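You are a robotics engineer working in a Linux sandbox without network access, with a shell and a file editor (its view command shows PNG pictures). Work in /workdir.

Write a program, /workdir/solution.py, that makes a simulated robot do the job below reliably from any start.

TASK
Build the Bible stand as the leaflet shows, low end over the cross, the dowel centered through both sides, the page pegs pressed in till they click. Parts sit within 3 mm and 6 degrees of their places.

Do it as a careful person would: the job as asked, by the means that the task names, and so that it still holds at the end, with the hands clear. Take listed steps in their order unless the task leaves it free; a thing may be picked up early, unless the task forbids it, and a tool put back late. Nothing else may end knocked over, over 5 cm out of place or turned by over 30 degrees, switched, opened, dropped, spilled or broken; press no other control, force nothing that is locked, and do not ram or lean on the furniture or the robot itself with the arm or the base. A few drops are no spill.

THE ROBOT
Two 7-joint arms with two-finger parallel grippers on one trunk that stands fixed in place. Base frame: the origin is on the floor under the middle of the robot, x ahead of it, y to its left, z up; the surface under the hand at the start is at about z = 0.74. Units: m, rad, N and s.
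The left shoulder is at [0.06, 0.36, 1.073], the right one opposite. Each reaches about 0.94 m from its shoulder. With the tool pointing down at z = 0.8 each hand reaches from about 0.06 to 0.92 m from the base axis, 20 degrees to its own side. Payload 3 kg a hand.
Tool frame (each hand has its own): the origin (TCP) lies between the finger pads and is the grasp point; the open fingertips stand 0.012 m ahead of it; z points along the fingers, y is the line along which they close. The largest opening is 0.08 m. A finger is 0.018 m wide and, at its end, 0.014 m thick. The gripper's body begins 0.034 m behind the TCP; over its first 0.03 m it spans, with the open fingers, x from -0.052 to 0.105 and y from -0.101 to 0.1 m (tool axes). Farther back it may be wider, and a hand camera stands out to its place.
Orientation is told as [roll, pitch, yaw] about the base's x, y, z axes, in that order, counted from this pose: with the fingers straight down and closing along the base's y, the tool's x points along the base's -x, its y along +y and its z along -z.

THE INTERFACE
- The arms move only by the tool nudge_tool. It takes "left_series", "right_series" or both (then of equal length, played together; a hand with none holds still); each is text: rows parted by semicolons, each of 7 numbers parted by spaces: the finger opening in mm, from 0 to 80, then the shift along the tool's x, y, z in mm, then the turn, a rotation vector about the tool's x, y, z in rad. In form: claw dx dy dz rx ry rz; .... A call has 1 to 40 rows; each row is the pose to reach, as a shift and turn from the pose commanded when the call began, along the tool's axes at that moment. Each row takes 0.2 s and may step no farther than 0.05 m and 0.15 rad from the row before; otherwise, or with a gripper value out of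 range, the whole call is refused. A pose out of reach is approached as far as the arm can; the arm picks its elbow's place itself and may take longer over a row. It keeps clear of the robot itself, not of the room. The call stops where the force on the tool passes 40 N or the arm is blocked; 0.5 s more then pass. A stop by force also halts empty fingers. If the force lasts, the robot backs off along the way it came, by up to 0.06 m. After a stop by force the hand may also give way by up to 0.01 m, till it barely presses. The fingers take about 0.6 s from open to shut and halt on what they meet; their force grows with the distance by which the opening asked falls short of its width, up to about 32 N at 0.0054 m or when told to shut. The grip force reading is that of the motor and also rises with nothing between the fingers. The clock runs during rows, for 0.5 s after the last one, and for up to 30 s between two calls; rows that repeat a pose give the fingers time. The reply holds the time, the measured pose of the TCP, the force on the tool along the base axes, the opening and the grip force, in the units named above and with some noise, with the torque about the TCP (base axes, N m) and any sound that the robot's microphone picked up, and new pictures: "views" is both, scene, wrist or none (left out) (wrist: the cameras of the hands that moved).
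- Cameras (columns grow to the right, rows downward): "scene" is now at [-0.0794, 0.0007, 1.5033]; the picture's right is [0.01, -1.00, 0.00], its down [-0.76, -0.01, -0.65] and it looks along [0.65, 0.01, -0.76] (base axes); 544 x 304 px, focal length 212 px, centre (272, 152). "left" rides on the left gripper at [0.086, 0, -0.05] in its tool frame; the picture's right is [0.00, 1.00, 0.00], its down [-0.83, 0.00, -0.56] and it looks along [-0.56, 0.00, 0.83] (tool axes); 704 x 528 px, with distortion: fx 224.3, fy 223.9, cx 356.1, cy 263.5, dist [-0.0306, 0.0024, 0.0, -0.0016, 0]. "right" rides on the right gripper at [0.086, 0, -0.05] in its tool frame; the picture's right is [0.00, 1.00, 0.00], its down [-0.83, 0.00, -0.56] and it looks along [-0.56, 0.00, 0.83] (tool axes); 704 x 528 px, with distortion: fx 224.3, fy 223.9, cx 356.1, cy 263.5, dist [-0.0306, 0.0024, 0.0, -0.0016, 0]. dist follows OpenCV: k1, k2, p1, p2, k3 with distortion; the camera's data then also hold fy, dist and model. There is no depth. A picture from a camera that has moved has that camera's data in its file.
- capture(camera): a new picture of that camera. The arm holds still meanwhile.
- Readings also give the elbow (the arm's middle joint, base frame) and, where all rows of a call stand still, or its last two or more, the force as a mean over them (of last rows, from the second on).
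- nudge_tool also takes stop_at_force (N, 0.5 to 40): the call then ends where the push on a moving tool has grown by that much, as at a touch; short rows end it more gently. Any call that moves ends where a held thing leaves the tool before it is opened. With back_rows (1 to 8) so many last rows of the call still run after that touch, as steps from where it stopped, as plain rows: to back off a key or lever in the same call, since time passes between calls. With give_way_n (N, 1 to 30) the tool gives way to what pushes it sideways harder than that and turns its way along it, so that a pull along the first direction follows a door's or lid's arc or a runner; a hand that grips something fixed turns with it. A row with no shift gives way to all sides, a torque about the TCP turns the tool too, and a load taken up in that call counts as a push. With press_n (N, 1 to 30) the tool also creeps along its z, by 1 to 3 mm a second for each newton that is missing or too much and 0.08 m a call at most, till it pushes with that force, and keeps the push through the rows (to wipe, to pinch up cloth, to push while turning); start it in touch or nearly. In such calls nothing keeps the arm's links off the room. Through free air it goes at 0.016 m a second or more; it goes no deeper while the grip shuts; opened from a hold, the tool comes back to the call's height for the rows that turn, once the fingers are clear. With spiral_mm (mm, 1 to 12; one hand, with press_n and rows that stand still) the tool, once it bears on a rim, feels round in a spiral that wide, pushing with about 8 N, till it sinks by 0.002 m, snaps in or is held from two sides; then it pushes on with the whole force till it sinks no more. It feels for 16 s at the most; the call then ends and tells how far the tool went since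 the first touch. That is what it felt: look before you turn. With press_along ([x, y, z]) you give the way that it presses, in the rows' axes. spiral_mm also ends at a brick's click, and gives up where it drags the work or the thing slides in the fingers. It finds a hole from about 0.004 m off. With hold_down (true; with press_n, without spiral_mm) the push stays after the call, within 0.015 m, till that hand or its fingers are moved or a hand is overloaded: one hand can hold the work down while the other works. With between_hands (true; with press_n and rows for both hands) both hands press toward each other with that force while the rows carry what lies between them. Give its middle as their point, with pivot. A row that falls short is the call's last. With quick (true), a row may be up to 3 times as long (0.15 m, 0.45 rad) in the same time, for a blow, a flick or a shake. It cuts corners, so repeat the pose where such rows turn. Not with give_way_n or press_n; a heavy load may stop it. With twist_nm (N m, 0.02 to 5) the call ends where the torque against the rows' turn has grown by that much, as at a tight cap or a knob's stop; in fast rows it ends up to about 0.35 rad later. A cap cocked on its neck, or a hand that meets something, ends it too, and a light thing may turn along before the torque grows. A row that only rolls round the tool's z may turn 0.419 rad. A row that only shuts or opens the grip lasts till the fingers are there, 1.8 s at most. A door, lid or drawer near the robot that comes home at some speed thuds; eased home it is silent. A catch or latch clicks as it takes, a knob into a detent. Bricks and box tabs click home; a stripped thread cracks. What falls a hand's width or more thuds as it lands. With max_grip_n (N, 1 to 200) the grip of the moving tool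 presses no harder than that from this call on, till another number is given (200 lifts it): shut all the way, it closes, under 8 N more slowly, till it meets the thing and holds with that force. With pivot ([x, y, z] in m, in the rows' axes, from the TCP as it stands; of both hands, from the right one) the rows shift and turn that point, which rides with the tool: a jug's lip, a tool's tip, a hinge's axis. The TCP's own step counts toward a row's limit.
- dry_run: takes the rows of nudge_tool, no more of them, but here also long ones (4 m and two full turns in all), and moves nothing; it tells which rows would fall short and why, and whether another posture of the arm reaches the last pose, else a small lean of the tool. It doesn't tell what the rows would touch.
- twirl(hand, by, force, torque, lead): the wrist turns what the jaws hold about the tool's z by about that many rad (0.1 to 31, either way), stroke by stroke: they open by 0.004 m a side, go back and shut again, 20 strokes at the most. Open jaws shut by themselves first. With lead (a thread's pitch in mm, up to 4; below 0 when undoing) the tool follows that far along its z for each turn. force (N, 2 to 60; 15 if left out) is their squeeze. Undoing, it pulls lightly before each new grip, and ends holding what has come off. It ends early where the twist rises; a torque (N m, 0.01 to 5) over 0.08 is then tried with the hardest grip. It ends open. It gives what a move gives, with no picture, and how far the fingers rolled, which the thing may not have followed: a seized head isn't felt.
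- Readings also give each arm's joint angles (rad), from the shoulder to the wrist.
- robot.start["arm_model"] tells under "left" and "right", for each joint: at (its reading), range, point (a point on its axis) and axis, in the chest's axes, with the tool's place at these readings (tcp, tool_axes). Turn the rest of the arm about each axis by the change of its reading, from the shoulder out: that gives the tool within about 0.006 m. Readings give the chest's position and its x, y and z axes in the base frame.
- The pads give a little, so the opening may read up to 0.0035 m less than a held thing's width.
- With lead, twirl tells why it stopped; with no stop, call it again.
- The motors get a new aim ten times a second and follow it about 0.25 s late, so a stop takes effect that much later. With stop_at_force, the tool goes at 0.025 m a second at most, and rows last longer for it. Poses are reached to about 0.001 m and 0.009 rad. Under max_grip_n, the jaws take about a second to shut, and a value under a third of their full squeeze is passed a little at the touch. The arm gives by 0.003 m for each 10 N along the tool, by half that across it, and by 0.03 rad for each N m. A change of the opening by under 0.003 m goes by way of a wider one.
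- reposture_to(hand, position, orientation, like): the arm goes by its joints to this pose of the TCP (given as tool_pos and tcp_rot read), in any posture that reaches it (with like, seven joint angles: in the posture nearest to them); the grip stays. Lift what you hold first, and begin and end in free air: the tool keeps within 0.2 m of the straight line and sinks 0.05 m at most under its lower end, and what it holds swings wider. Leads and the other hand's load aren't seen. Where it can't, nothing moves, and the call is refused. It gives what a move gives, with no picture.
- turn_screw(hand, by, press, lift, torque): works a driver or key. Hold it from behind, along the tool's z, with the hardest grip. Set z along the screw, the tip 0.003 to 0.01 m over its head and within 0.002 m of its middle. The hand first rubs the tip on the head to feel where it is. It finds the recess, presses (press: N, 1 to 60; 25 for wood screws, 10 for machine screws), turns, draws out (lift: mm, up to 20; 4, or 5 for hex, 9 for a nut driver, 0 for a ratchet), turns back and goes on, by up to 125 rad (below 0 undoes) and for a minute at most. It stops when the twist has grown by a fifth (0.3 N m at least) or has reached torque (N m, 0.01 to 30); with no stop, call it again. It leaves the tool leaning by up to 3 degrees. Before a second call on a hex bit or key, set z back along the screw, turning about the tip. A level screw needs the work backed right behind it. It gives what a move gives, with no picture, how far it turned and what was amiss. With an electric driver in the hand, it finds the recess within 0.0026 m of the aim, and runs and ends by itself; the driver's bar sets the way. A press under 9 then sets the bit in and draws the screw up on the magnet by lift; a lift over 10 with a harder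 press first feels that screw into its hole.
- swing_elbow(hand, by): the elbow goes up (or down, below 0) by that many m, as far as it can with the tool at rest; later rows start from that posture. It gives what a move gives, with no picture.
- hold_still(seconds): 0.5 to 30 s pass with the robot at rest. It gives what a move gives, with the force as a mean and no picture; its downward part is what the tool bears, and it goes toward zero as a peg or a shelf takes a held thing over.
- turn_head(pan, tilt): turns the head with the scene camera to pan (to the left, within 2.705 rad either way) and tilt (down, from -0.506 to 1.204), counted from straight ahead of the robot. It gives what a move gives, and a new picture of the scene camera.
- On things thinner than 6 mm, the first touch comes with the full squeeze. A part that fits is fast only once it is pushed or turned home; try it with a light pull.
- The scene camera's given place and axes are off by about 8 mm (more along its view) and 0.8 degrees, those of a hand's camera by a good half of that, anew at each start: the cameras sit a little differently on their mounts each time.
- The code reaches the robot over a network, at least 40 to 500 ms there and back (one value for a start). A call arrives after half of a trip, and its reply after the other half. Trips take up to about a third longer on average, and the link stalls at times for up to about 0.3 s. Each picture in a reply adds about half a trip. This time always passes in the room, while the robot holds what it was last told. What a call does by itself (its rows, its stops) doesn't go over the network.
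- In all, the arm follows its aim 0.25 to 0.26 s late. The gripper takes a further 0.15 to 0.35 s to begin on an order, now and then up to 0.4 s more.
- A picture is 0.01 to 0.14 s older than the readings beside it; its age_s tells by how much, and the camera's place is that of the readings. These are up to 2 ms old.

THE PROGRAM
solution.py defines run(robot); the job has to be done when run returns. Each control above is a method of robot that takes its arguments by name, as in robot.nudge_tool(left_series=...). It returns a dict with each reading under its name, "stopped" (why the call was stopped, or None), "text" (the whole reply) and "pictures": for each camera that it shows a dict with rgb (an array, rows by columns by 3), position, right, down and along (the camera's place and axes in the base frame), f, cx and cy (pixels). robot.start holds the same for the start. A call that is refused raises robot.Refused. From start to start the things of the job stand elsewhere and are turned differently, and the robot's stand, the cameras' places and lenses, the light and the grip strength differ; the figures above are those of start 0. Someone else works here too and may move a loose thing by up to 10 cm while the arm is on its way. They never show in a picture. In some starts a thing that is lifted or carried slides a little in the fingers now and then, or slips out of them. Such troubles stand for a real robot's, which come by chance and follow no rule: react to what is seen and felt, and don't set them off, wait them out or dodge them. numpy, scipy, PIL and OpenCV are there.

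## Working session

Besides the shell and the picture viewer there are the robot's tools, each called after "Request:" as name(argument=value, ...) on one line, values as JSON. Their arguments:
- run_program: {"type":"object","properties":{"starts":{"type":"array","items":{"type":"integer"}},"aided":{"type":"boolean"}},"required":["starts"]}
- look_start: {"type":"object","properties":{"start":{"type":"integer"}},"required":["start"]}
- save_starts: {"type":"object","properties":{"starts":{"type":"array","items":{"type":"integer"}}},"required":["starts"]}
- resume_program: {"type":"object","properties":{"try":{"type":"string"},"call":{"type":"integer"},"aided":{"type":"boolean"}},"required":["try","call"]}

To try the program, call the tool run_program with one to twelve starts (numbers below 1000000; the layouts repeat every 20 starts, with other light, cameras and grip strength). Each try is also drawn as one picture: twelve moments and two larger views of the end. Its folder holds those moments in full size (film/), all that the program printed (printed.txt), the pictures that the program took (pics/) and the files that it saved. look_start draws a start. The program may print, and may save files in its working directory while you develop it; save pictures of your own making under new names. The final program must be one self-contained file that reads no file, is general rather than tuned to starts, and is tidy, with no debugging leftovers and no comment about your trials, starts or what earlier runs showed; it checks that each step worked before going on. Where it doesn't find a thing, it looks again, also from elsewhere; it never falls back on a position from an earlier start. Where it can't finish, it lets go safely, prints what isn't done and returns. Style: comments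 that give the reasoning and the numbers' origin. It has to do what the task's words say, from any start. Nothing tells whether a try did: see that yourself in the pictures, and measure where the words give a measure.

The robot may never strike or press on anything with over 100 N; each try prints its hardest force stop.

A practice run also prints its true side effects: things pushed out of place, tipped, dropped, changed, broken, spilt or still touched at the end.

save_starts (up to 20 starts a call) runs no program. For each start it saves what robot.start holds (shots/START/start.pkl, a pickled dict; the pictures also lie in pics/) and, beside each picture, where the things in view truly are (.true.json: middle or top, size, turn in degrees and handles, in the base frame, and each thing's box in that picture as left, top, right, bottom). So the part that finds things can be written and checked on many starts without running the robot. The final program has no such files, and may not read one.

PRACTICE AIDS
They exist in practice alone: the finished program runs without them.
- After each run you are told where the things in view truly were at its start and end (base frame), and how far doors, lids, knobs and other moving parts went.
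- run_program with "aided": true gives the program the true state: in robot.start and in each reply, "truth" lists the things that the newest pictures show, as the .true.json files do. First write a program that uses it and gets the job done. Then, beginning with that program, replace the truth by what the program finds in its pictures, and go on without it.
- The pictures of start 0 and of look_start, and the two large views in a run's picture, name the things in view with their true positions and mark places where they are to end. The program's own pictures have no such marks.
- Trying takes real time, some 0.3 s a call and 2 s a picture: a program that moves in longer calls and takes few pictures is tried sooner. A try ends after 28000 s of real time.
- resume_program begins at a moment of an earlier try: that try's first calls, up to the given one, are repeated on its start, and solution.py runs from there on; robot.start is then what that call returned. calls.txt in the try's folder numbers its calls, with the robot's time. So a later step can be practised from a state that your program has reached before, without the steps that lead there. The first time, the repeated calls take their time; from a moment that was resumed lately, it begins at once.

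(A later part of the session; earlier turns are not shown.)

```bash
cd /workdir; cat src/h_task*; cat dev/hook.py
```

```text
# --------------------------------------------------------------------------
# The job.
# --------------------------------------------------------------------------

# Where the left camera looks over the table from (x, y, z, yaw, elevation); mirrored for the right.
SURVEY = [(0.38, 0.26, 1.10, 0, 75), (0.48, 0.42, 1.02, -75, 55), (0.57, 0.24, 1.06, -90, 85),
          (0.31, 0.22, 1.00, -25, 52), (0.40, 0.04, 1.01, 0, 68), (0.54, -0.02, 1.03, 55, 62),
          (0.34, 0.12, 1.04, 35, 80)]
# Where the free left camera watches a part go in from, in mm from the plinth; mirrored for the right.
# The last spot is out of the other arm's way.
SPOTS = {SIDE: [(-160, 320, 170)], DOWEL: [(-260, 70, 160), (-150, 220, 230)], RAIL: [(-200, 250, 190)],
         LEDGE: [(-200, 250, 190)], PEG: [(-170, 250, 170)]}
# If a part does not enter twice, the cameras are taken to be off, and it is tried 1 mm to each side.
NUDGES = [shift(x * MM, y * MM) for x, y in ((0, 0), (0, 0), (0, 1), (0, -1), (1, 0), (-1, 0))]


def gates(shape):
    """The heights over its seat, in mm, at which a part first meets something, and where its lowest end is."""
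    if shape is SIDE:
        return [TAB], -TAB
    if shape is PEG:
        return [PIN], -PIN
    # A bar's legs reach the side's upper tooth first, then the roofs of its notches do.
    tooth = NOTCH_DEPTH + 0.6 * (shape.thickness / 2 + 1)
    return [tooth + LAP, tooth], LAP - shape.height


class Job:
    def __init__(self, robot):
        self.robot, self.world = robot, World()
        self.arms = self.left, self.right = Arm(robot, "left"), Arm(robot, "right")
        self.left.other, self.right.other = self.right, self.left
        self.seat = SEATS[0]        # the one being worked on

    def park(self, arm):
        goal = hand_pose((0.40, 0.42 * arm.sign, TABLE + 0.36))
        if apart(arm.tool, goal)[0] > 10 * MM:
            arm.travel(goal, exact=False)

    # ---- Looking

    def survey(self):
        """Finds all parts and which of them sit in their seats. For a missing one it looks again, from farther out and in."""
        world, views = self.world, {arm: [] for arm in self.arms}
        for outward in (0, 0.11, -0.07):
            for arm in self.arms:
                arm.opening = 80
                for x, y, z, yaw, elevation in SURVEY:
                    arm.move(eye_pose(np.array([x, (y + outward) * arm.sign, z]), yaw * arm.sign * DEG, elevation * DEG), exact=False)
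                    views[arm].append(arm.capture())
                self.park(arm)
                if not world.parts:
                    arm.remount(calibrate(views[arm]), views[arm])
            both = views[self.left] + views[self.right]
            if not outward:
                world.review(both)
            world.find_all(both)
            if not any(map(world.missing, KIT)):
                break
        if not world.plinth:
            raise Trouble("the plinth is not to be seen")
        # The parts' known sizes then take the cameras' errors from 1 mm down to 0.3 mm.
        for _ in range(2):
            for arm in self.arms:
                arm.remount(arm.mount @ world.camera_error(views[arm], world.parts, 1.0), views[arm])
            for part in world.parts:
                world.refit(part, both, 1)
        world.assign_seats()

    def watch(self, arm):
        """Finds the stand, and what this hand holds, in its own picture and in the other hand's."""
        watcher, views = arm.other, []
        watcher.opening = 80
        for spot in SPOTS[self.seat.shape]:
            eye, target = apply(self.world.plinth.pose, np.array([spot, (0, 0, 55)]) * [MM, watcher.sign * MM, MM])
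            goal = eye_pose(eye, heading(target - eye), np.arcsin(unit(eye - target)[2]))
            if apart(watcher.tool, goal)[0] > 30 * MM:
                watcher.move(goal, exact=False)
            views.append(watcher.capture())
        views.append(arm.capture())
        self.world.see_stand(views)
        if arm.part:
            self.world.see_held(arm, views)
        return views

    # ---- Taking and carrying

    def take(self, plan, parts, arms):
        """Closes a hand on one of the parts, after a look at it from 9 and from 3 cm."""
        if not parts:
            raise Trouble(f"no {plan.seat.shape.name} is to be seen")
        for arm in self.arms:
            self.park(arm)
        part, arm, grasp, place = plan.pick(parts, arms)
        part.pose, arm.opening = place, grasp.opening
        arm.travel(way_in(part.pose @ grasp.tool)[0])
        views = [arm.capture()]
        self.world.see_resting(part, views)
        arm.move(way_in(part.pose @ grasp.tool)[1])
        self.world.see_resting(part, views + [arm.capture()])
        self.grab(arm, part, grasp)
        return arm

    def grab(self, arm, part, grasp):
        tool = part.pose @ grasp.tool
        arm.settle(tool @ shift(z=-BACK), way=tool[:3, 2], tolerance=0.6 * MM)
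        if not arm.slide(tool[:3, 3] - arm.tool[:3, 3], 4 * MM, 3):
            arm.settle(tool, way=0 * Z, tolerance=0.55 * MM)
        if apart(arm.tool, tool)[0] > 2.5 * MM:
            raise Trouble(f"the fingers do not get to the {part.shape.name}")
        arm.fingers(0)
        # The pads give by up to 3.5 mm, and a part held aslant may come straight.
        if not 0.85 * grasp.width - 3 < arm.width < 1.1 * grasp.width + 2:
            arm.fingers(max(grasp.opening, arm.width + 6))
            raise Trouble(f"the fingers missed the {part.shape.name}")
        arm.hold(part, inv(grasp.held))

    def lift(self, arm):
        """Out of a holder or a seat. The heaviest part weighs 1 N, the plinth 4 N; one stop may be a push that ends."""
        if all(arm.slide(0.03 * Z, 6 * MM, 4) for _ in range(2)):
            name = arm.part.shape.name
            arm.release()
            raise Trouble(f"the {name} is caught")

    def carry(self, arm, goal):
        """No higher than the way needs, so that a part that slips does not fall far."""
        def crowding(tool):
            bodies = hand(tool, arm.width), Part(arm.part.shape, tool @ arm.grip)
            return sum(self.world.crowding(body, 12, [arm.part]) for body in bodies)

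        allowed = min(crowding(goal), 5) + 0.5
        for height in np.arange(TABLE + 0.04, TABLE + 0.35, 0.02):
            if all(crowding(tool) < allowed for tool in path([raised(arm.tool, height), raised(goal, height)], 15 * MM)):
                break
        arm.move(raised(arm.tool, height), raised(goal, height), goal)

    def hand_over(self, giver, plan):
        """The other hand takes the part in the air, by a grasp that suits the seat."""
        taker, part, held = giver.other, giver.part, inv(giver.grip)
        option = plan.handover(giver, part, held, giver.width, ask=True)[1]
        if option is None:
            raise Trouble(f"the {part.shape.name} cannot be set in as it is held")
        grasp, symmetry = option
        place, = plan.meeting(giver, part, held, symmetry @ grasp.held, ask=True)[1]
        self.carry(giver, place @ held)
        giver.hold(part, giver.grip @ symmetry)
        taker.opening, views = grasp.opening, [giver.capture()]
        for back in (0.09, BACK):
            taker.move(part.pose @ grasp.held @ shift(z=-back))
            views.append(taker.capture())
            self.world.see_held(giver, views, spread(3, 1.5, 3, 12, 3, 2))
        self.grab(taker, part, grasp)
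        giver.release()
        giver.back_off(0.07)
        self.park(giver)
        return taker

    def fetch(self, plan):
        """Gets a part for the seat into a hand, held so that it can go in."""
        arm = self.take(plan, self.world.loose(plan.seat.shape), self.arms)
        self.lift(arm)
        for last in (False, True):
            option = plan.landing(arm, arm.part, inv(arm.grip), arm.width, ask=True)[1]
            if option:
                arm.hold(arm.part, arm.grip @ inv(option[0]))
                return arm
            if not last:
                arm = self.hand_over(arm, plan)
        raise Trouble(f"the {arm.name} hand does not get to the seat of the {plan.seat.name}")

    def put_down(self, arm):
        """Lays the held part on a free spot of the table. Its pose in the fingers may be in doubt, so it feels its way down."""
        self.lift(arm)
        part = arm.part

        def costs(tool):
            yield arm.strain(tool, 100) + 10 * apart(tool, arm.tool)[0]
            yield self.world.crowding(Part(part.shape, tool @ arm.grip), 30, [part])
            yield self.world.crowding(hand(tool, arm.width + 10), 30, [part])
            yield 0 if arm.reaches(tool) else np.inf

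        foot = np.r_[part.middle()[:2], part.points()[:, 2].min() - 5 * MM]
        option = cheapest(zip(shift(*spot) @ turn(Z, yaw * DEG) @ shift(*-foot) @ arm.tool
                              for spot in self.world.spots for yaw in both_ways(45, 90)), costs)[1]
        if option:
            self.carry(arm, shift(z=0.05) @ option[0])
        arm.slide(Z * (TABLE - 3 * MM - part.points()[:, 2].min()), 2 * MM, 2)
        arm.release()

    def clear_hands(self):
        """Wherever a step broke off: nothing stays in the hands, and they leave the table."""
        for arm in sorted(self.arms, key=lambda arm: -arm.opening):
            if arm.part and self.world.engaged(arm.part, self.seat):
                arm.release()
            elif arm.part:
                self.put_down(arm)
            if arm.opening < 80:
                arm.back_off()
            self.park(arm)

    # ---- Setting in

    def set_in(self, arm, plan):
        """Lowers the held part into its seat, lining it up anew 2 mm before each thing it could meet."""
        world, seat, part = self.world, plan.seat, arm.part
        heights, tip = gates(part.shape)

        def tool(height, nudge=np.eye(4)):
            return world.place_of(seat) @ nudge @ shift(z=height * MM) @ inv(arm.grip)

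        self.carry(arm, tool(heights[0] + 24))
        self.watch(arm)
        for nudge in NUDGES:
            if plan.landing(arm, part, inv(arm.grip), arm.width)[1] is None:
                raise Trouble(f"the {part.shape.name} has slid too far in the fingers")
            start = min(world.offset(part, seat)[2] + 2.5, heights[0] + 2)
            stops = [start] + [height + 2 for height in heights if height + 6 < start] + [-4]
            for above, below in zip(stops, stops[1:]):
                arm.settle(tool(above, nudge), apply(arm.grip, tip * MM * Z))
                if arm.slide(Z * (below - world.offset(part, seat)[2]) * MM, 1.5 * MM, 3 if part.shape is PEG else 5):
                    break
            self.watch(arm)
            # A peg's pin goes in by 2.5 mm before its catch bears.
            if world.offset(part, seat)[2] < (9.2 if part.shape is PEG else 2):
                return
        raise Trouble(f"the {seat.name} does not go in")

    def press(self, arm, seat):
        """Presses a peg ever harder till it clicks. The arm gives 0.3 mm for each N."""
        arm.clicked = False
        for force in (9, 15, 22, 30):
            arm.slide(-Z * (self.world.offset(arm.part, seat)[2] + 3 + 0.3 * force) * MM, 1 * MM, force)
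            if arm.clicked:
                return
        raise Trouble(f"the {seat.name} does not click")

    def push(self, arm, seat, end):
        """Moves the held dowel along the holes' line till its middle is `end` mm from the stand's."""
        world, dowel, nudges = self.world, arm.part, iter(NUDGES)

        def tool(y, nudge=np.eye(4)):
            return world.place_of(seat) @ nudge @ shift(z=y * MM) @ inv(arm.grip)

        for _ in range(4 + len(NUDGES)):
            self.watch(arm)
            at, way = world.offset(dowel, seat)[2], world.place_of(seat)[:3, 2]
            if abs(at - end) < (2.5 if end else 1):
                return
            # The plinth slides at 2 N, so a missed hole may not be felt: the tip goes in by 7 mm, then comes a look.
            face = next((y for y in (-SLOT_Y - 94.5, SLOT_Y - 94.5) if at < y + 4 < end), None)
            if face is not None:
                arm.settle(tool(face - 2.5, next(nudges, NUDGES[0])), apply(arm.grip, 80 * MM * Z), way, 0.5 * MM)
                at, goal = world.offset(dowel, seat)[2], face + 7.5
            else:
                goal = min(end, at + 60)
            # In a hole, a hand that did not give way would bind it.
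            arm.slide(way * (goal - at) * MM, (4 if face is None else 1.5) * MM, 5, give_way_n=1)
        raise Trouble("the dowel does not go into its hole")

    def thread(self, plan):
        """The dowel is held by its tail for the first hole, then taken anew between the sides, nearer to its tip."""
        world, seat, arm = self.world, plan.seat, self.right
        dowel = next((part for part in world.loose(DOWEL) if world.engaged(part, seat)), None)
        if dowel is None:
            dowel = self.fetch(plan).part
            self.carry(arm, world.place_of(seat) @ shift(z=(-SLOT_Y - 110) * MM) @ inv(arm.grip))
        elif world.offset(dowel, seat)[2] < HALF_WAY - 3:
            self.take(plan, [dowel], [arm])
        if arm.part:
            self.push(arm, seat, HALF_WAY)
        for _ in range(4):
            if arm.part:
                arm.release()
                arm.back_off(BACK)
            # Let go in one hole, it sags by 7 degrees.
            views, hole = self.watch(arm), world.place_of(seat) @ shift(z=-SLOT_Y * MM)
            world.locate([dowel], views, hole, spread(0.5, 0.5, 2, 0.5, 0.5), spread(0.5, 0.5, 2, 2, 5))
            dowel.pose, at = dowel.twin(hole), world.offset(dowel, seat)[2]
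            # The hand's body and its camera, one on each side of the right side, leave it the stretch from y = -30 to -4.
            end = at + np.clip(-at, -26, 26)
            grasp = Grasp(0, hand_pose((-17 - (end - at) / 2 - at) * MM * Z, pitch=-90 * DEG) @ shift(z=-GROOVE), 10, 12)
            arm.opening = grasp.opening
            if apart(arm.tool, dowel.pose @ grasp.held)[0] > 0.07:
                arm.travel(way_in(dowel.pose @ grasp.held)[0])
            self.grab(arm, dowel, grasp)
            self.push(arm, seat, end)
            if not end:
                return arm
        raise Trouble("the dowel does not come to the middle")

    def mount(self, seat):
        world, plan, self.seat = self.world, Plan(self.world, seat), seat
        if seat.shape is DOWEL:
            arm = self.thread(plan)
        else:
            arm = self.fetch(plan)
            self.set_in(arm, plan)
        if seat.shape is PEG:
            self.press(arm, seat)
        part = arm.part
        arm.release()
        arm.back_off()
        # Let go, it must be seen in its seat, which leaves it little play but along its way in.
        part.pose = world.place_of(seat)
        views = self.watch(arm)
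        part.pose = world.place_of(seat)
        world.locate([part], views, part.pose, spread(0.5, 0.5, 2, 0.5, 0.8, 0.4))
        if not world.sits(part, seat):
            raise Trouble(f"the {seat.name} does not sit")
        part.pose, part.seat = world.place_of(seat), seat

    def build(self):
        """After any trouble, and at the end, the whole table is looked over anew; the work goes on from what is seen."""
        troubles = []
        for _ in range(14):
            try:
                self.clear_hands()
                if troubles.count(self.seat) > 4:
                    break
                self.survey()
                if not self.world.empty_seats():
                    print("The stand is built.")
                    return
                for seat in self.world.empty_seats():
                    self.mount(seat)
            except (Trouble, self.robot.Refused) as trouble:
                print(f"At the {self.seat.name}: {trouble}.")
                troubles.append(self.seat)
        print("Not done: " + (", ".join(seat.name for seat in self.world.empty_seats()) or "the last check") + ".")


def run(robot):
    Job(robot).build()

# ======================= dev instrumentation =======================
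import pickle, time, traceback, sys, glob, builtins
np.set_printoptions(suppress=True,linewidth=220,precision=2)
class Dev: cost={}; w0=time.time(); n=0; t=0; calls=0; save=True; last_truth=[]; truth={}; job=None; log=None; sups=[]; on_call=None; dry=0
def log(*a):
    if Dev.log is None: Dev.log=open('log.txt','w')
    builtins.print(*a,file=Dev.log,flush=True)
def print(*a,**k): log('>>>',*a); builtins.print('#%d'%Dev.calls,*a)
def _note_truth(r):
    tr=r.get('truth')
    if isinstance(tr,dict): tr=tr.get('things',[]) if 'things' in tr else [t for v in tr.values() for t in (v['things'] if isinstance(v,dict) else v)]
    Dev.last_truth=tr or Dev.last_truth
class Spy:
    def __init__(s,r): s.r=r; s.start=r.start; s.Refused=r.Refused; _note_truth(r.start)
    def __getattr__(s,name):
        def f(**kw):
            if Dev.on_call: kw=Dev.on_call(name,kw) or kw
            w0=time.time(); t0=Dev.t; r=getattr(s.r,name)(**kw); c=Dev.cost.setdefault(name,[0,0,0]); c[0]+=1; c[1]+=time.time()-w0; c[2]+=r.get('t',t0)-t0; Dev.t=r.get('t',Dev.t); _note_truth(r)
            Dev.calls+=name!='dry_run' or DRY_COUNTS
            extra=[l for l in (r.get('text') or '').split('\n') if l and not l.startswith(('t:','left_','right_','chest','head','left joints','right joints','every row'))]
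            extra=[l.replace('the force on the tool changed by as much as was asked; the commanded pose now lies on the row\'s line, as far along as the tool got','touch') for l in extra]
            if name!='capture' and extra: log('      #%d t=%.1f'%(Dev.calls,Dev.t),name[:3],' | '.join(extra)[:260])
            Dev.reply=r
            return r
        return f
DRY_COUNTS=True
def _fmt(T): return '%s %s'%(T[:3,3]*1e3,np.degrees(Rotation.from_matrix(T[:3,:3]).as_euler('xyz')))
def wrapm(cls,name,after=None,before=None):
    old=getattr(cls,name)
    def new(self,*a,**k):
        b=before(self,*a,**k) if before else None
        r=old(self,*a,**k)
        if after: after(self,r,b,*a,**k)
        return r
    setattr(cls,name,new)
def _F(a): return np.array(Dev.reply.get(a.name+'_mean force') or Dev.reply.get(a.name+'_wrist_force') or [0,0,0])
def _settled(self,r,b,goal,tip=(0,0,0),*a,**k):
    log('    settle #%d calls=%d miss'%(Dev.calls,Dev.calls-b),(apply(self.tool,tip)-apply(goal,tip))*1e3,untwist(inv(goal)@self.tool)[3:]*1e3)
wrapm(Arm,'settle',_settled,lambda *a,**k:Dev.calls)
wrapm(Arm,'slide',lambda self,r,b,v,*a,**k:log('    slide #%d'%Dev.calls,self.name,'asked',np.array(v)*1e3,'went',(self.tool[:3,3]-b)*1e3,'stop',r,'F',_F(self),'w %.1f'%self.width),lambda self,*a,**k:self.tool[:3,3].copy())
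wrapm(Arm,'fingers',lambda self,r,b,o,*a,**k:log('    fingers #%d'%Dev.calls,self.name,'%.0f'%o,'w %.1f'%self.width,'F',_F(self)))
wrapm(Arm,'move',lambda self,r,b,*g,**k:self.part and len(g)>1 and log('    carried #%d'%Dev.calls,self.name,'at %.2f'%g[0][2,3]))
def _parts(job): return [(p.shape.name,p.pose,p.seat and p.seat.name,[a.name for a in job.arms if a.part is p]) for p in job.world.parts]
def _captured(self,v,b):
    Dev.n+=1; v.n=Dev.n; v.hand=self.name; v.truth=Dev.last_truth
    if Dev.save:
        d=dict(png=cv2.imencode('.png',v.rgb)[1],nominal=v.nominal,eye=v.eye,blockers=v.blockers,focal=v.focal,centre=v.centre,dist=v.dist,hand=self.name,
               tools={a.name:a.tool for a in (self,self.other)},widths={a.name:a.width for a in (self,self.other)},call=Dev.calls,truth=Dev.last_truth,parts=_parts(Dev.job))
        pickle.dump(d,open('v_%03d.pkl'%Dev.n,'wb'))
wrapm(Arm,'capture',_captured)
wrapm(World,'fit',lambda self,fit,b,*a,**k:Dev.sups.append('%.2f'%fit.support))
_loc=World.locate
def _locate(self,group,views,*a,**k):
    Dev.sups=[]; ids=[v.n for v in views]; head='  locate #%d %s+%d v%s'%(Dev.calls,group[0].shape.name,len(group)-1,ids if len(ids)<5 else 'many')
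    try: fit=_loc(self,group,views,*a,**k)
    except Trouble: log(head,'FAILED',Dev.sups); raise
    seat=Dev.job.seat
    log(head,'sup','/'.join(Dev.sups),'n %d x'%fit.count,fit.x[:3]*1e3,np.degrees(fit.x[3:6]),*(('seat',_fmt(inv(self.place_of(seat))@group[0].pose)) if group[0].shape is seat.shape else ('at',_fmt(group[0].pose)))); return fit
World.locate=_locate
def _picked(self,r,b,*a,**k):
    part,arm,g,place=r; T=place@g.tool
    log('  pick %.1fs'%(time.process_time()-b),arm.name,part.shape.name,'tcp',T[:3,3]*1e3,'ypr',np.degrees(hand_angles(T)),'held at',g.held[:3,3]*1e3,'cost %.1f open %.0f'%(g.cost,g.opening),'crowd %.1f'%self.world.crowding(hand(T,g.opening),4,[part]))
wrapm(Plan,'pick',_picked,lambda *a,**k:time.process_time())
for _n in ('hand_over','put_down'): wrapm(Job,_n,None,lambda self,*a,_n=_n,**k:print(_n))
wrapm(World,'refit',lambda self,r,b,part,*a,**k:setattr(part,'sup',r))
wrapm(World,'review',lambda self,r,b,views:log('  review',[(p.shape.name,'%.2f'%p.sup,p in self.parts) for p in b if hasattr(p,'sup')]),lambda self,views:self.stand() if self.plinth else [])
def _found(self,r,b,views):
    Dev.views=views; log('  find_all v%d-%d %.0fs missing'%(min(v.n for v in views),max(v.n for v in views),time.process_time()-b),{s.name:self.missing(s) for s in KIT if self.missing(s)})
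wrapm(World,'find_all',_found,lambda *a:time.process_time())
TN={'stand plinth':PLINTH,'sloped stand side':SIDE,'notched rail':RAIL,'book ledge':LEDGE,'long dowel':DOWEL,'page peg':PEG}
def _surveyed(self,r,b):
    w=self.world; tr={(t['name'],tuple(t['centre'])):t for v in Dev.views for t in v.truth if t['name'] in TN and 'centre' in t}; worst=0
    for p in w.parts:
        c=[(np.linalg.norm(p.middle()-t['centre'])*1e3,t['tilt']) for t in tr.values() if TN[t['name']] is p.shape]; e=min(c) if c else (-1,-1); worst=max(worst,e[0])
        log('   ',p.shape.name,'sup %.2f'%getattr(p,'sup',0),_fmt(p.pose),'truth err %.1f tilt %s'%e,*((p.seat.name,_fmt(inv(w.place_of(p.seat))@p.twin(w.place_of(p.seat)))) if p.seat else ()))
    if worst>2.5: print('SURVEY ERROR %.1f'%worst)
    Dev.final=list(tr.values())
wrapm(Job,'survey',_surveyed)
def verdict():
    T=getattr(Dev,'final',[]); pl=[t for t in T if t['name']=='stand plinth']
    if not pl: return 'no truth'
    F=shift(*pl[0]['centre'][:2],PLINTH_TOP)@Dev.job.world.plinth.pose@shift(*-Dev.job.world.plinth.pose[:3,:3].T@Dev.job.world.plinth.pose[:3,3]); out=[]
    for s in SEATS:
        c=[np.linalg.norm(apply(F@s.pose,s.shape.middle)-t['centre'])*1e3 for t in T if TN[t['name']] is s.shape]; out.append(min(c) if c else 99)
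    return ('GOOD ' if max(out)<2.6 else 'BAD ')+' '.join('%.1f'%x for x in out)
def save_state(job,tag):
    pickle.dump(dict(parts=_parts(job),clutter=job.world.clutter,spots=job.world.spots,calls=Dev.calls,n=Dev.n,arms={a.name:dict(opening=a.opening,mount=a.mount,offsets=a.offsets,grip=a.grip) for a in job.arms}),open('state_%04d.pkl'%Dev.calls,'wb'))
    log('== %s  (call %d, t=%.0f) wall %.0f cpu %.0f'%(tag,Dev.calls,Dev.t,time.time()-Dev.w0,time.process_time()))
wrapm(Job,'mount',None,lambda self,seat:save_state(self,seat.name))
wrapm(Job,'survey',None,lambda self:save_state(self,'survey'))
def load_state(job,f):
    d=pickle.load(open(f,'rb')); SH={s.name:s for s in KIT}; ST={s.name:s for s in SEATS}
    job.world.parts=[Part(SH[n],T) for n,T,s,h in d['parts']]; job.world.clutter=d['clutter']; job.world.spots=d['spots']; Dev.calls=d['calls']; Dev.n=d['n']
    for p,q in zip(job.world.parts,d['parts']): p.seat=ST.get(q[2])
    for a in job.arms: a.__dict__.update(d['arms'][a.name])
RESUME=[]; SKIP_SURVEY=False; STOP_AT=None
def _stop(self,seat):
    if seat.name==STOP_AT: raise SystemError('stop')
wrapm(Job,'mount',None,_stop)
def run(robot):
    job=Dev.job=Job(Spy(robot))
    try:
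        if robot.start['t']>1:
            import re
            def when(r): return float(re.search(r'call %d, t=(\d+)'%r[2],open('/workdir/runs/%03d_start%d/log.txt'%r[:2]).read())[1])
            r=min(RESUME,key=lambda r:abs(when(r)-robot.start['t'])); log('resumed',r)
            load_state(job,'/workdir/runs/%03d_start%d/state_%04d.pkl'%r)
            if SKIP_SURVEY:
                def once(): del job.survey
                job.survey=once
        job.build()
    except Exception: traceback.print_exc(file=sys.stdout,limit=-3)
    print(verdict(),'t=%.0f wall %.0f cpu %.0f pics %d'%(Dev.t,time.time()-Dev.w0,time.process_time(),Dev.n))
```

```bash
cd /workdir; cat dev/tr.sh; cat dev/ed.py; ls runs | tail -30; for s in 12 14; do echo "=========== $s"; dev/tr.sh runs/019_start$s 14 220 | head -120; done
```

```text
#!/bin/bash
# tr.sh rundir [lines before]
grep -v "truth err" $1/log.txt | grep -B${2:-7} ">>> \(At\|SURVEY\)" | cut -c1-${3:-200}
def sub(name, old, new, count=1):
    import glob
    p, = glob.glob('/workdir/src/%s_*.py' % name) if len(name) == 1 else [name]
    s = open(p).read()
    assert s.count(old) == count, (p, s.count(old), old[:80])
    open(p, 'w').write(s.replace(old, new))
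def between(name, start, end, new):
    import glob
    p, = glob.glob('/workdir/src/%s_*.py' % name) if len(name) == 1 else [name]
    s = open(p).read(); assert s.count(start) == 1, (s.count(start), start)
    i = s.index(start); j = s.index(end, i + 1)
    open(p, 'w').write(s[:i] + new + s[j:])
012_start10
012_start11
012_start12
012_start2
012_start3
012_start4
012_start5
012_start6
012_start7
012_start8
012_start9
013_start0
014_start0
014_start3
015_start0
016_start3
017_start0
018_start3
019_start10
019_start11
019_start12
019_start13
019_start14
019_start15
019_start16
019_start17
019_start18
019_start19
019_start8
019_start9
=========== 12
  locate #60 plinth+0 v[21, 22] sup 0.63/0.63 n 558 x [ 0.01  0.07 -0.  ] [-0.   0.  -0.1] at [482.11  22.3  762.  ] [-0.    0.   -2.88]
  locate #60 side+0 v[21, 22] sup 0.67 n 576 x [0.26 0.09 0.01] [-0.15 -0.21 -0.01] seat [0.26 0.09 0.01] [-0.15 -0.21 -0.01]
== left side  (call 60, t=127) wall 313 cpu 38
  pick 0.0s right side tcp [ 461.5  -226.59  824.79] ypr [  5.57 -31.16  -0.07] held at [ 8.   0.  66.4] cost 0.0 open 18 crowd 0.0
  locate #65 side+0 v[23] sup 0.68/0.68 n 227 x [-0.16 -0.02 -0.09] [-0.01 -0.03 -0.04] seat [ -15.91 -315.87   -3.73] [-0.07 -0.18  8.38]
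  locate #67 side+0 v[23, 24] sup 0.66/0.66 n 449 x [ 0.04  0.02 -0.01] [-0.03 -0.02  0.02] seat [ -15.85 -315.88   -3.73] [-0.1  -0.2   8.39]
    settle #68 calls=1 miss [-0.1  -0.26  0.65] [-4.5   3.62 -0.6 ]
    slide #69 right asked [ 15.57   1.71 -26.31] went [ 16.    1.2 -26. ] stop False F [ 0.22  0.08 -0.25] w 18.8
    settle #73 calls=4 miss [ 0.63 -0.21 -0.09] [-4.5   3.62 -0.6 ]
    fingers #74 right 0 w 8.6 F [-0.11  0.19  0.24]
    slide #75 right asked [ 0.  0. 30.] went [-0.9  0.5 29.2] stop False F [-0.07  0.16 -0.42] w 8.5
    carried #77 right at 0.98
  locate #80 plinth+1 v[25, 26] sup 0.59/0.59 n 823 x [ 0.16  1.04 -0.  ] [0.   0.   0.08] at [482.32  23.33 762.  ] [-0.   0.  -2.8]
  locate #80 side+0 v[25, 26] FAILED ['0.22', '0.24', '0.25']
>>> At the left side: the side is not where it was.
--
    fingers #337 left 18 w 18.4 F [-0.12  0.1   0.07]
  locate #340 plinth+5 v[109, 110] sup 0.68/0.68 n 1595 x [-0.11 -0.13 -0.  ] [ 0. -0. -0.] at [481.87  24.3  762.  ] [-0.    0.   -2.53]
  locate #340 rail+0 v[109, 110] sup 0.72 n 288 x [-0.44 -0.15  0.14] [ 0.05 -0.03  0.02] seat [-0.44 -0.15  0.14] [ 0.05 -0.03  0.02]
== ledge  (call 340, t=698) wall 1326 cpu 188
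      #342 t=704.8 nud right hand out of reach, approached as far as the arm can: row 3 (row 3: joint 4 at its end (1 is at the shoulder); short by 0.004 m and 0.017 rad)
  pick 0.2s left ledge tcp [483.88 285.1  794.83] ypr [-0.75  0.15 -0.21] held at [-8.  0. -4.] cost 0.0 open 22 crowd 0.0
  locate #345 ledge+0 v[111] sup 0.70/0.70 n 164 x [ 0.11 -0.67 -0.04] [-0.02 -0.02  0.37] seat [-260.36   56.07  -31.15] [-0.23  0.14 92.09]
  locate #347 ledge+0 v[111, 112] sup 0.62/0.62 n 328 x [-0.1  -0.06 -0.07] [-0.   -0.05  0.06] seat [-260.29   55.95  -31.22] [-0.23  0.09 92.15]
    settle #348 calls=1 miss [ 0.49 -0.14 -0.3 ] [-4.01  0.46  2.58]
    slide #349 left asked [ -0.54   0.02 -29.7 ] went [ -0.8   0.3 -29.9] stop False F [-0.04  0.45  0.07] w 21.9
    settle #349 calls=0 miss [-0.26  0.28 -0.2 ] [-4.01  0.46  2.58]
    fingers #350 left 0 w 12.2 F [0.12 0.16 0.19]
    slide #351 left asked [ 0.  0. 30.] went [ 0.4  0.  29.5] stop False F [ 0.2  -0.1  -0.55] w 11.2
      #353 t=719.9 nud stopped in row 4 (left hand): the held thing left the tool; the commanded pose is now the measured one
>>> At the ledge: the ledge slipped out of the fingers.
== survey  (call 356, t=728) wall 1356 cpu 189
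  review [('plinth', '0.82', True), ('side', '0.68', True), ('side', '0.65', True), ('rail', '0.82', True), ('rail', '0.80', True), ('rail', '0.77', True), ('dowel', '0.72', True)]
  find_all v113-126 46s missing {'ledge': 1}
  find_all v113-140 57s missing {'ledge': 1}
  find_all v113-154 76s missing {'ledge': 1}
== ledge  (call 446, t=934) wall 1921 cpu 390
>>> At the ledge: no ledge is to be seen.
== survey  (call 446, t=934) wall 1921 cpu 390
  review [('plinth', '0.84', True), ('side', '0.67', True), ('side', '0.64', True), ('rail', '0.82', True), ('rail', '0.79', True), ('rail', '0.77', True), ('dowel', '0.69', True)]
  find_all v155-168 37s missing {'ledge': 1}
  find_all v155-182 50s missing {'ledge': 1}
  find_all v155-196 74s missing {'ledge': 1}
== ledge  (call 536, t=1170) wall 2385 cpu 570
>>> At the ledge: no ledge is to be seen.
== survey  (call 536, t=1170) wall 2385 cpu 570
  review [('plinth', '0.84', True), ('side', '0.68', True), ('side', '0.64', True), ('rail', '0.82', True), ('rail', '0.80', True), ('rail', '0.78', True), ('dowel', '0.72', True)]
  find_all v197-210 35s missing {'ledge': 1}
  find_all v197-224 63s missing {'ledge': 1}
  find_all v197-238 93s missing {'ledge': 1}
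== ledge  (call 626, t=1405) wall 2820 cpu 781
>>> At the ledge: no ledge is to be seen.
== survey  (call 626, t=1405) wall 2820 cpu 781
  review [('plinth', '0.84', True), ('side', '0.67', True), ('side', '0.65', True), ('rail', '0.82', True), ('rail', '0.80', True), ('rail', '0.77', True), ('dowel', '0.72', True)]
  find_all v239-252 30s missing {'ledge': 1}
  find_all v239-266 43s missing {'ledge': 1}
  find_all v239-280 70s missing {'ledge': 1}
== ledge  (call 716, t=1641) wall 3222 cpu 941
>>> At the ledge: no ledge is to be seen.
=========== 14
== left peg  (call 345, t=684) wall 1189 cpu 152
  pick 0.1s right peg tcp [315.32 -47.09 755.36] ypr [166.45  44.13  -0.37] held at [-9.5   0.   15.77] cost 12.0 open 28 crowd 0.0
  locate #350 peg+0 v[109] sup 0.69/0.69 n 55 x [ 0.18  0.27 -0.01] [0.   0.   0.06] seat [-143.86 -116.21  -84.18] [-16.93  89.09 146.95]
  locate #352 peg+0 v[109, 110] sup 0.73/0.72 n 110 x [ 0.06  0.17 -0.04] [0.   0.   0.12] seat [-143.79 -116.02  -84.22] [-16.89  89.09 147.11]
    settle #353 calls=1 miss [0.41 0.13 0.25] [-0.25  0.79  2.91]
      #354 t=707.6 nud stops so far: 1, the hardest at 40 N | stopped in row 9 (right hand): the force on the tool passed its limit at 40 N (the readings are from after the stop); the commanded pose is now the measured o
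    slide #354 right asked [ 19.95  -4.77 -21.79] went [ 18.6  -5.6 -21.8] stop True F [-1.  -0.6  1.6] w 27.2
      #355 t=709.5 nud stops so far: 1, the hardest at 40 N
    fingers #355 right 0 w 10.7 F [-0.08 -0.06 -0.04]
      #356 t=711.8 nud stops so far: 1, the hardest at 40 N
    slide #356 right asked [ 0.  0. 30.] went [-0.5  0.3 29.7] stop False F [ 0.28  0.14 -0.17] w 10.7
      #357 t=711.8 dry right hand would fall short: row 21 (row 21: the arm would meet the other arm; short by 0.004 m and 0.0 rad; another posture of the arm reaches the last pose)
      #359 t=719.8 nud right hand out of reach, approached as far as the arm can: row 33 (row 33: the arm would meet the other arm; short by 0.003 m and 0.052 rad) | stops so far: 1, the hardest at 40 N
      #360 t=720.6 nud right hand out of reach, approached as far as the arm can: row 1 (row 1: the arm would meet the other arm; short by 0.005 m and 0.07 rad) | stops so far: 1, the hardest at 40 N
>>> At the left peg: the right arm does not reach where it should.
--
      #374 t=755.2 nud stops so far: 1, the hardest at 40 N
      #376 t=758.4 nud stops so far: 1, the hardest at 40 N
      #378 t=761.0 nud stops so far: 1, the hardest at 40 N
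      #380 t=764.4 nud stops so far: 1, the hardest at 40 N
      #381 t=765.8 nud right hand out of reach, approached as far as the arm can: row 1 (row 1: joint 6 at its end (1 is at the shoulder); short by 0.016 m and 0.105 rad) | stops so far: 1, the hardest at 40 N
      #383 t=767.5 nud right hand out of reach, approached as far as the arm can: row 2 (row 2: joint 5, 6 at its end (1 is at the shoulder); short by 0.009 m and 0.052 rad) | stops so far: 1, the hardest at 40 N
      #385 t=768.7 nud right hand out of reach, approached as far as the arm can: row 1 (row 1: joint 5, 6 at its end (1 is at the shoulder); short by 0.008 m and 0.087 rad) | stops so far: 1, the hardest at 40 N
      #387 t=770.1 nud right hand out of reach, approached as far as the arm can: row 1 (row 1: joint 5, 6 at its end (1 is at the shoulder); short by 0.019 m and 0.087 rad) | stops so far: 1, the hardest at 40 N
      #389 t=771.3 nud right hand out of reach, approached as far as the arm can: row 1 (row 1: joint 5, 6 at its end (1 is at the shoulder); short by 0.016 m and 0.087 rad) | stops so far: 1, the hardest at 40 N
      #391 t=772.4 nud right hand out of reach, approached as far as the arm can: row 1 (row 1: joint 5, 6 at its end (1 is at the shoulder); short by 0.01 m and 0.07 rad) | stops so far: 1, the hardest at 40 N
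      #393 t=773.6 nud right hand out of reach, approached as far as the arm can: row 1 (row 1: joint 5, 6 at its end (1 is at the shoulder); short by 0.003 m and 0.07 rad) | stops so far: 1, the hardest at 40 N
      #395 t=775.3 nud right hand out of reach, approached as far as the arm can: row 3 (row 3: joint 5, 6 at its end (1 is at the shoulder); short by 0.035 m and 0.07 rad) | stops so far: 1, the hardest at 40 N
  review [('plinth', '0.76', True), ('side', '0.74', True), ('side', '0.71', True), ('rail', '0.81', True), ('rail', '0.73', True), ('rail', '0.81', True), ('dowel', '0.64', True), ('ledge', '0.65', True), ('peg', '0.61'
  find_all v111-124 9s missing {}
>>> SURVEY ERROR 7.8
== left peg  (call 395, t=775) wall 1334 cpu 176
      #396 t=797.7 nud right hand out of reach, approached as far as the arm can: row 3 (row 3: joint 5, 6 at its end (1 is at the shoulder); short by 0.035 m and 0.07 rad) | stops so far: 1, the hardest at 40 N
>>> At the left peg: there is no room to take a peg.
--
      #410 t=820.5 nud stops so far: 1, the hardest at 40 N
      #412 t=824.1 nud stops so far: 1, the hardest at 40 N
      #413 t=825.0 nud right hand out of reach, approached as far as the arm can: row 1 (row 1: joint 5, 6 at its end (1 is at the shoulder); short by 0.009 m and 0.087 rad) | stops so far: 1, the hardest at 40 N
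      #415 t=826.2 nud right hand out of reach, approached as far as the arm can: row 1 (row 1: joint 5, 6 at its end (1 is at the shoulder); short by 0.008 m and 0.052 rad) | stops so far: 1, the hardest at 40 N
      #417 t=827.4 nud right hand out of reach, approached as far as the arm can: row 1 (row 1: joint 5, 6 at its end (1 is at the shoulder); short by 0.007 m and 0.07 rad) | stops so far: 1, the hardest at 40 N
      #419 t=828.6 nud right hand out of reach, approached as far as the arm can: row 1 (row 1: joint 5, 6 at its end (1 is at the shoulder); short by 0.016 m and 0.087 rad) | stops so far: 1, the hardest at 40 N
      #421 t=829.8 nud right hand out of reach, approached as far as the arm can: row 1 (row 1: joint 5, 6 at its end (1 is at the shoulder); short by 0.017 m and 0.087 rad) | stops so far: 1, the hardest at 40 N
      #423 t=831.0 nud right hand out of reach, approached as far as the arm can: row 1 (row 1: joint 5, 6 at its end (1 is at the shoulder); short by 0.011 m and 0.07 rad) | stops so far: 1, the hardest at 40 N
      #425 t=832.3 nud right hand out of reach, approached as far as the arm can: row 1 (row 1: joint 5, 6 at its end (1 is at the shoulder); short by 0.002 m and 0.052 rad) | stops so far: 1, the hardest at 40 N
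      #427 t=834.0 nud right hand out of reach, approached as far as the arm can: row 3 (row 3: joint 5, 6 at its end (1 is at the shoulder); short by 0.035 m and 0.07 rad) | stops so far: 1, the hardest at 40 N
  review [('plinth', '0.78', True), ('side', '0.76', True), ('side', '0.71', True), ('rail', '0.83', True), ('rail', '0.75', True), ('rail', '0.81', True), ('dowel', '0.55', True), ('ledge', '0.66', True), ('peg', '0.63'
  find_all v125-138 9s missing {}
== left peg  (call 427, t=834) wall 1433 cpu 196
      #428 t=854.4 nud right hand out of reach, approached as far as the arm can: row 3 (row 3: joint 5, 6 at its end (1 is at the shoulder); short by 0.04 m and 0.07 rad) | stops so far: 1, the hardest at 40 N
>>> At the left peg: there is no room to take a peg.
--
      #438 t=871.5 nud stops so far: 1, the hardest at 40 N
      #440 t=874.7 nud stops so far: 1, the hardest at 40 N
      #442 t=877.3 nud stops so far: 1, the hardest at 40 N
      #444 t=880.7 nud stops so far: 1, the hardest at 40 N
      #445 t=881.6 nud right hand out of reach, approached as far as the arm can: row 1 (row 1: joint 5, 6 at its end (1 is at the shoulder); short by 0.01 m and 0.087 rad) | stops so far: 1, the hardest at 40 N
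      #447 t=882.8 nud right hand out of reach, approached as far as the arm can: row 1 (row 1: joint 5, 6 at its end (1 is at the shoulder); short by 0.007 m and 0.052 rad) | stops so far: 1, the hardest at 40 N
      #449 t=884.0 nud right hand out of reach, approached as far as the arm can: row 1 (row 1: joint 5, 6 at its end (1 is at the shoulder); short by 0.007 m and 0.07 rad) | stops so far: 1, the hardest at 40 N
      #451 t=885.2 nud right hand out of reach, approached as far as the arm can: row 1 (row 1: joint 5, 6 at its end (1 is at the shoulder); short by 0.015 m and 0.087 rad) | stops so far: 1, the hardest at 40 N
      #453 t=886.6 nud right hand out of reach, approached as far as the arm can: row 1 (row 1: joint 5, 6 at its end (1 is at the shoulder); short by 0.012 m and 0.07 rad) | stops so far: 1, the hardest at 40 N
      #455 t=887.8 nud right hand out of reach, approached as far as the arm can: row 1 (row 1: joint 5, 6 at its end (1 is at the shoulder); short by 0.008 m and 0.052 rad) | stops so far: 1, the hardest at 40 N
      #457 t=889.0 nud right hand out of reach, approached as far as the arm can: row 1 (row 1: joint 5, 6 at its end (1 is at the shoulder); short by 0.004 m and 0.087 rad) | stops so far: 1, the hardest at 40 N
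      #459 t=890.8 nud right hand out of reach, approached as far as the arm can: row 3 (row 3: joint 5, 6 at its end (1 is at the shoulder); short by 0.031 m and 0.052 rad) | stops so far: 1, the hardest at 40 N
  review [('plinth', '0.79', True), ('side', '0.75', True), ('side', '0.71', True), ('rail', '0.84', True), ('rail', '0.78', True), ('rail', '0.83', True), ('dowel', '0.54', True), ('ledge', '0.67', True), ('peg', '0.63'
  find_all v139-152 11s missing {}
>>> SURVEY ERROR 2.8
== left peg  (call 459, t=891) wall 1573 cpu 221
      #460 t=916.2 nud right hand out of reach, approached as far as the arm can: row 3 (row 3: joint 5, 6 at its end (1 is at the shoulder); short by 0.042 m and 0.07 rad) | stops so far: 1, the hardest at 40 N
      #461 t=916.2 dry right hand would fall short: row 3, 4, 5, 6, 7, 8, 9, 10, 11, 12, 13, 14, 15, 16 (row 3: joint 5, 6 at its end (1 is at the shoulder); short by 0.032 m and 0.07 rad; another posture of the arm reac
      #462 t=916.2 dry right hand would fall short: row 3, 4, 5, 6, 7, 8, 9, 10, 11, 12, 13, 14, 15, 16 (row 3: joint 5, 6 at its end (1 is at the shoulder); short by 0.032 m and 0.07 rad; another posture of the arm reac
  pick 0.2s left peg tcp [405.5   12.5  752.75] ypr [14.29  3.07 -0.28] held at [-6.5  0.  12. ] cost 19.5 open 28 crowd 11.7
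      #464 t=921.6 nud stops so far: 1, the hardest at 40 N
  locate #465 peg+0 v[153] sup 0.62/0.82 n 64 x [ 3.15  0.82 -0.01] [-0.    0.    0.44] seat [-74.81 -59.77 -83.04] [-174.74   86.91 -162.83]
      #466 t=923.3 nud stops so far: 2, the hardest at 40 N | stopped in row 4 (left hand): the force on the tool passed its limit at 40 N (the readings are from after the stop); the commanded pose is now the measured on
>>> At the left peg: the left arm was stopped: stopped in row 4 (left hand): the force on the tool passed its limit at 40 N (the readings are from after the stop); the commanded pose is now the measured one.
--
      #478 t=946.3 nud stops so far: 2, the hardest at 40 N
      #480 t=949.5 nud stops so far: 2, the hardest at 40 N
      #482 t=952.1 nud stops so far: 2, the hardest at 40 N
      #484 t=955.5 nud stops so far: 2, the hardest at 40 N
      #485 t=956.4 nud right hand out of reach, approached as far as the arm can: row 1 (row 1: joint 5, 6 at its end (1 is at the shoulder); short by 0.01 m and 0.087 rad) | stops so far: 2, the hardest at 40 N
      #487 t=957.8 nud right hand out of reach, approached as far as the arm can: row 2 (row 2: joint 5, 6 at its end (1 is at the shoulder); short by 0.014 m and 0.105 rad) | stops so far: 2, the hardest at 40 N
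      #489 t=959.0 nud right hand out of reach, approached as far as the arm can: row 1 (row 1: joint 5, 6 at its end (1 is at the shoulder); short by 0.007 m and 0.087 rad) | stops so far: 2, the hardest at 40 N
      #491 t=960.2 nud right hand out of reach, approached as far as the arm can: row 1 (row 1: joint 5, 6 at its end (1 is at the shoulder); short by 0.019 m and 0.087 rad) | stops so far: 2, the hardest at 40 N
      #493 t=961.4 nud right hand out of reach, approached as far as the arm can: row 1 (row 1: joint 5, 6 at its end (1 is at the shoulder); short by 0.018 m and 0.087 rad) | stops so far: 2, the hardest at 40 N
      #495 t=962.7 nud right hand out of reach, approached as far as the arm can: row 1 (row 1: joint 5, 6 at its end (1 is at the shoulder); short by 0.008 m and 0.052 rad) | stops so far: 2, the hardest at 40 N
      #497 t=963.9 nud right hand out of reach, approached as far as the arm can: row 1 (row 1: joint 5, 6 at its end (1 is at the shoulder); short by 0.005 m and 0.087 rad) | stops so far: 2, the hardest at 40 N
      #499 t=965.5 nud right hand out of reach, approached as far as the arm can: row 3 (row 3: joint 5, 6 at its end (1 is at the shoulder); short by 0.042 m and 0.07 rad) | stops so far: 2, the hardest at 40 N
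  review [('plinth', '0.77', True), ('side', '0.75', True), ('side', '0.70', True), ('rail', '0.82', True), ('rail', '0.78', True), ('rail', '0.83', True), ('dowel', '0.58', True), ('ledge', '0.66', True), ('peg', '0.64'
  find_all v154-167 19s missing {}
>>> SURVEY ERROR 2.6
== left peg  (call 499, t=966) wall 1709 cpu 251
      #500 t=995.8 nud right hand out of reach, approached as far as the arm can: row 3 (row 3: joint 5, 6 at its end (1 is at the shoulder); short by 0.042 m and 0.07 rad) | stops so far: 2, the hardest at 40 N
      #501 t=995.8 dry right hand would fall short: row 3, 4, 5, 6, 7, 8, 9, 10, 11, 12, 13, 14, 15, 16 (row 3: joint 5, 6 at its end (1 is at the shoulder); short by 0.039 m and 0.07 rad; another posture of the arm reac
      #502 t=995.8 dry right hand would fall short: row 3, 4, 5, 6, 7, 8, 9, 10, 11, 12, 13, 14, 15, 16 (row 3: joint 5, 6 at its end (1 is at the shoulder); short by 0.039 m and 0.07 rad; another posture of the arm reac
  pick 0.2s left peg tcp [405.68  12.5  752.61] ypr [14.01  3.66 -0.28] held at [-6.5  0.  12. ] cost 19.5 open 28 crowd 14.6
      #504 t=1001.2 nud stops so far: 2, the hardest at 40 N
  locate #505 peg+0 v[168] sup 0.52/0.70 n 64 x [ 3.04  0.77 -0.01] [ 0.   -0.    1.37] seat [-74.86 -60.12 -83.06] [-175.66   86.33 -163.15]
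      #506 t=1002.9 nud stops so far: 3, the hardest at 40 N | stopped in row 4 (left hand): the force on the tool passed its limit at 40 N (the readings are from after the stop); the commanded pose is now the measured o
>>> At the left peg: the left arm was stopped: stopped in row 4 (left hand): the force on the tool passed its limit at 40 N (the readings are from after the stop); the commanded pose is now the measured one.
```

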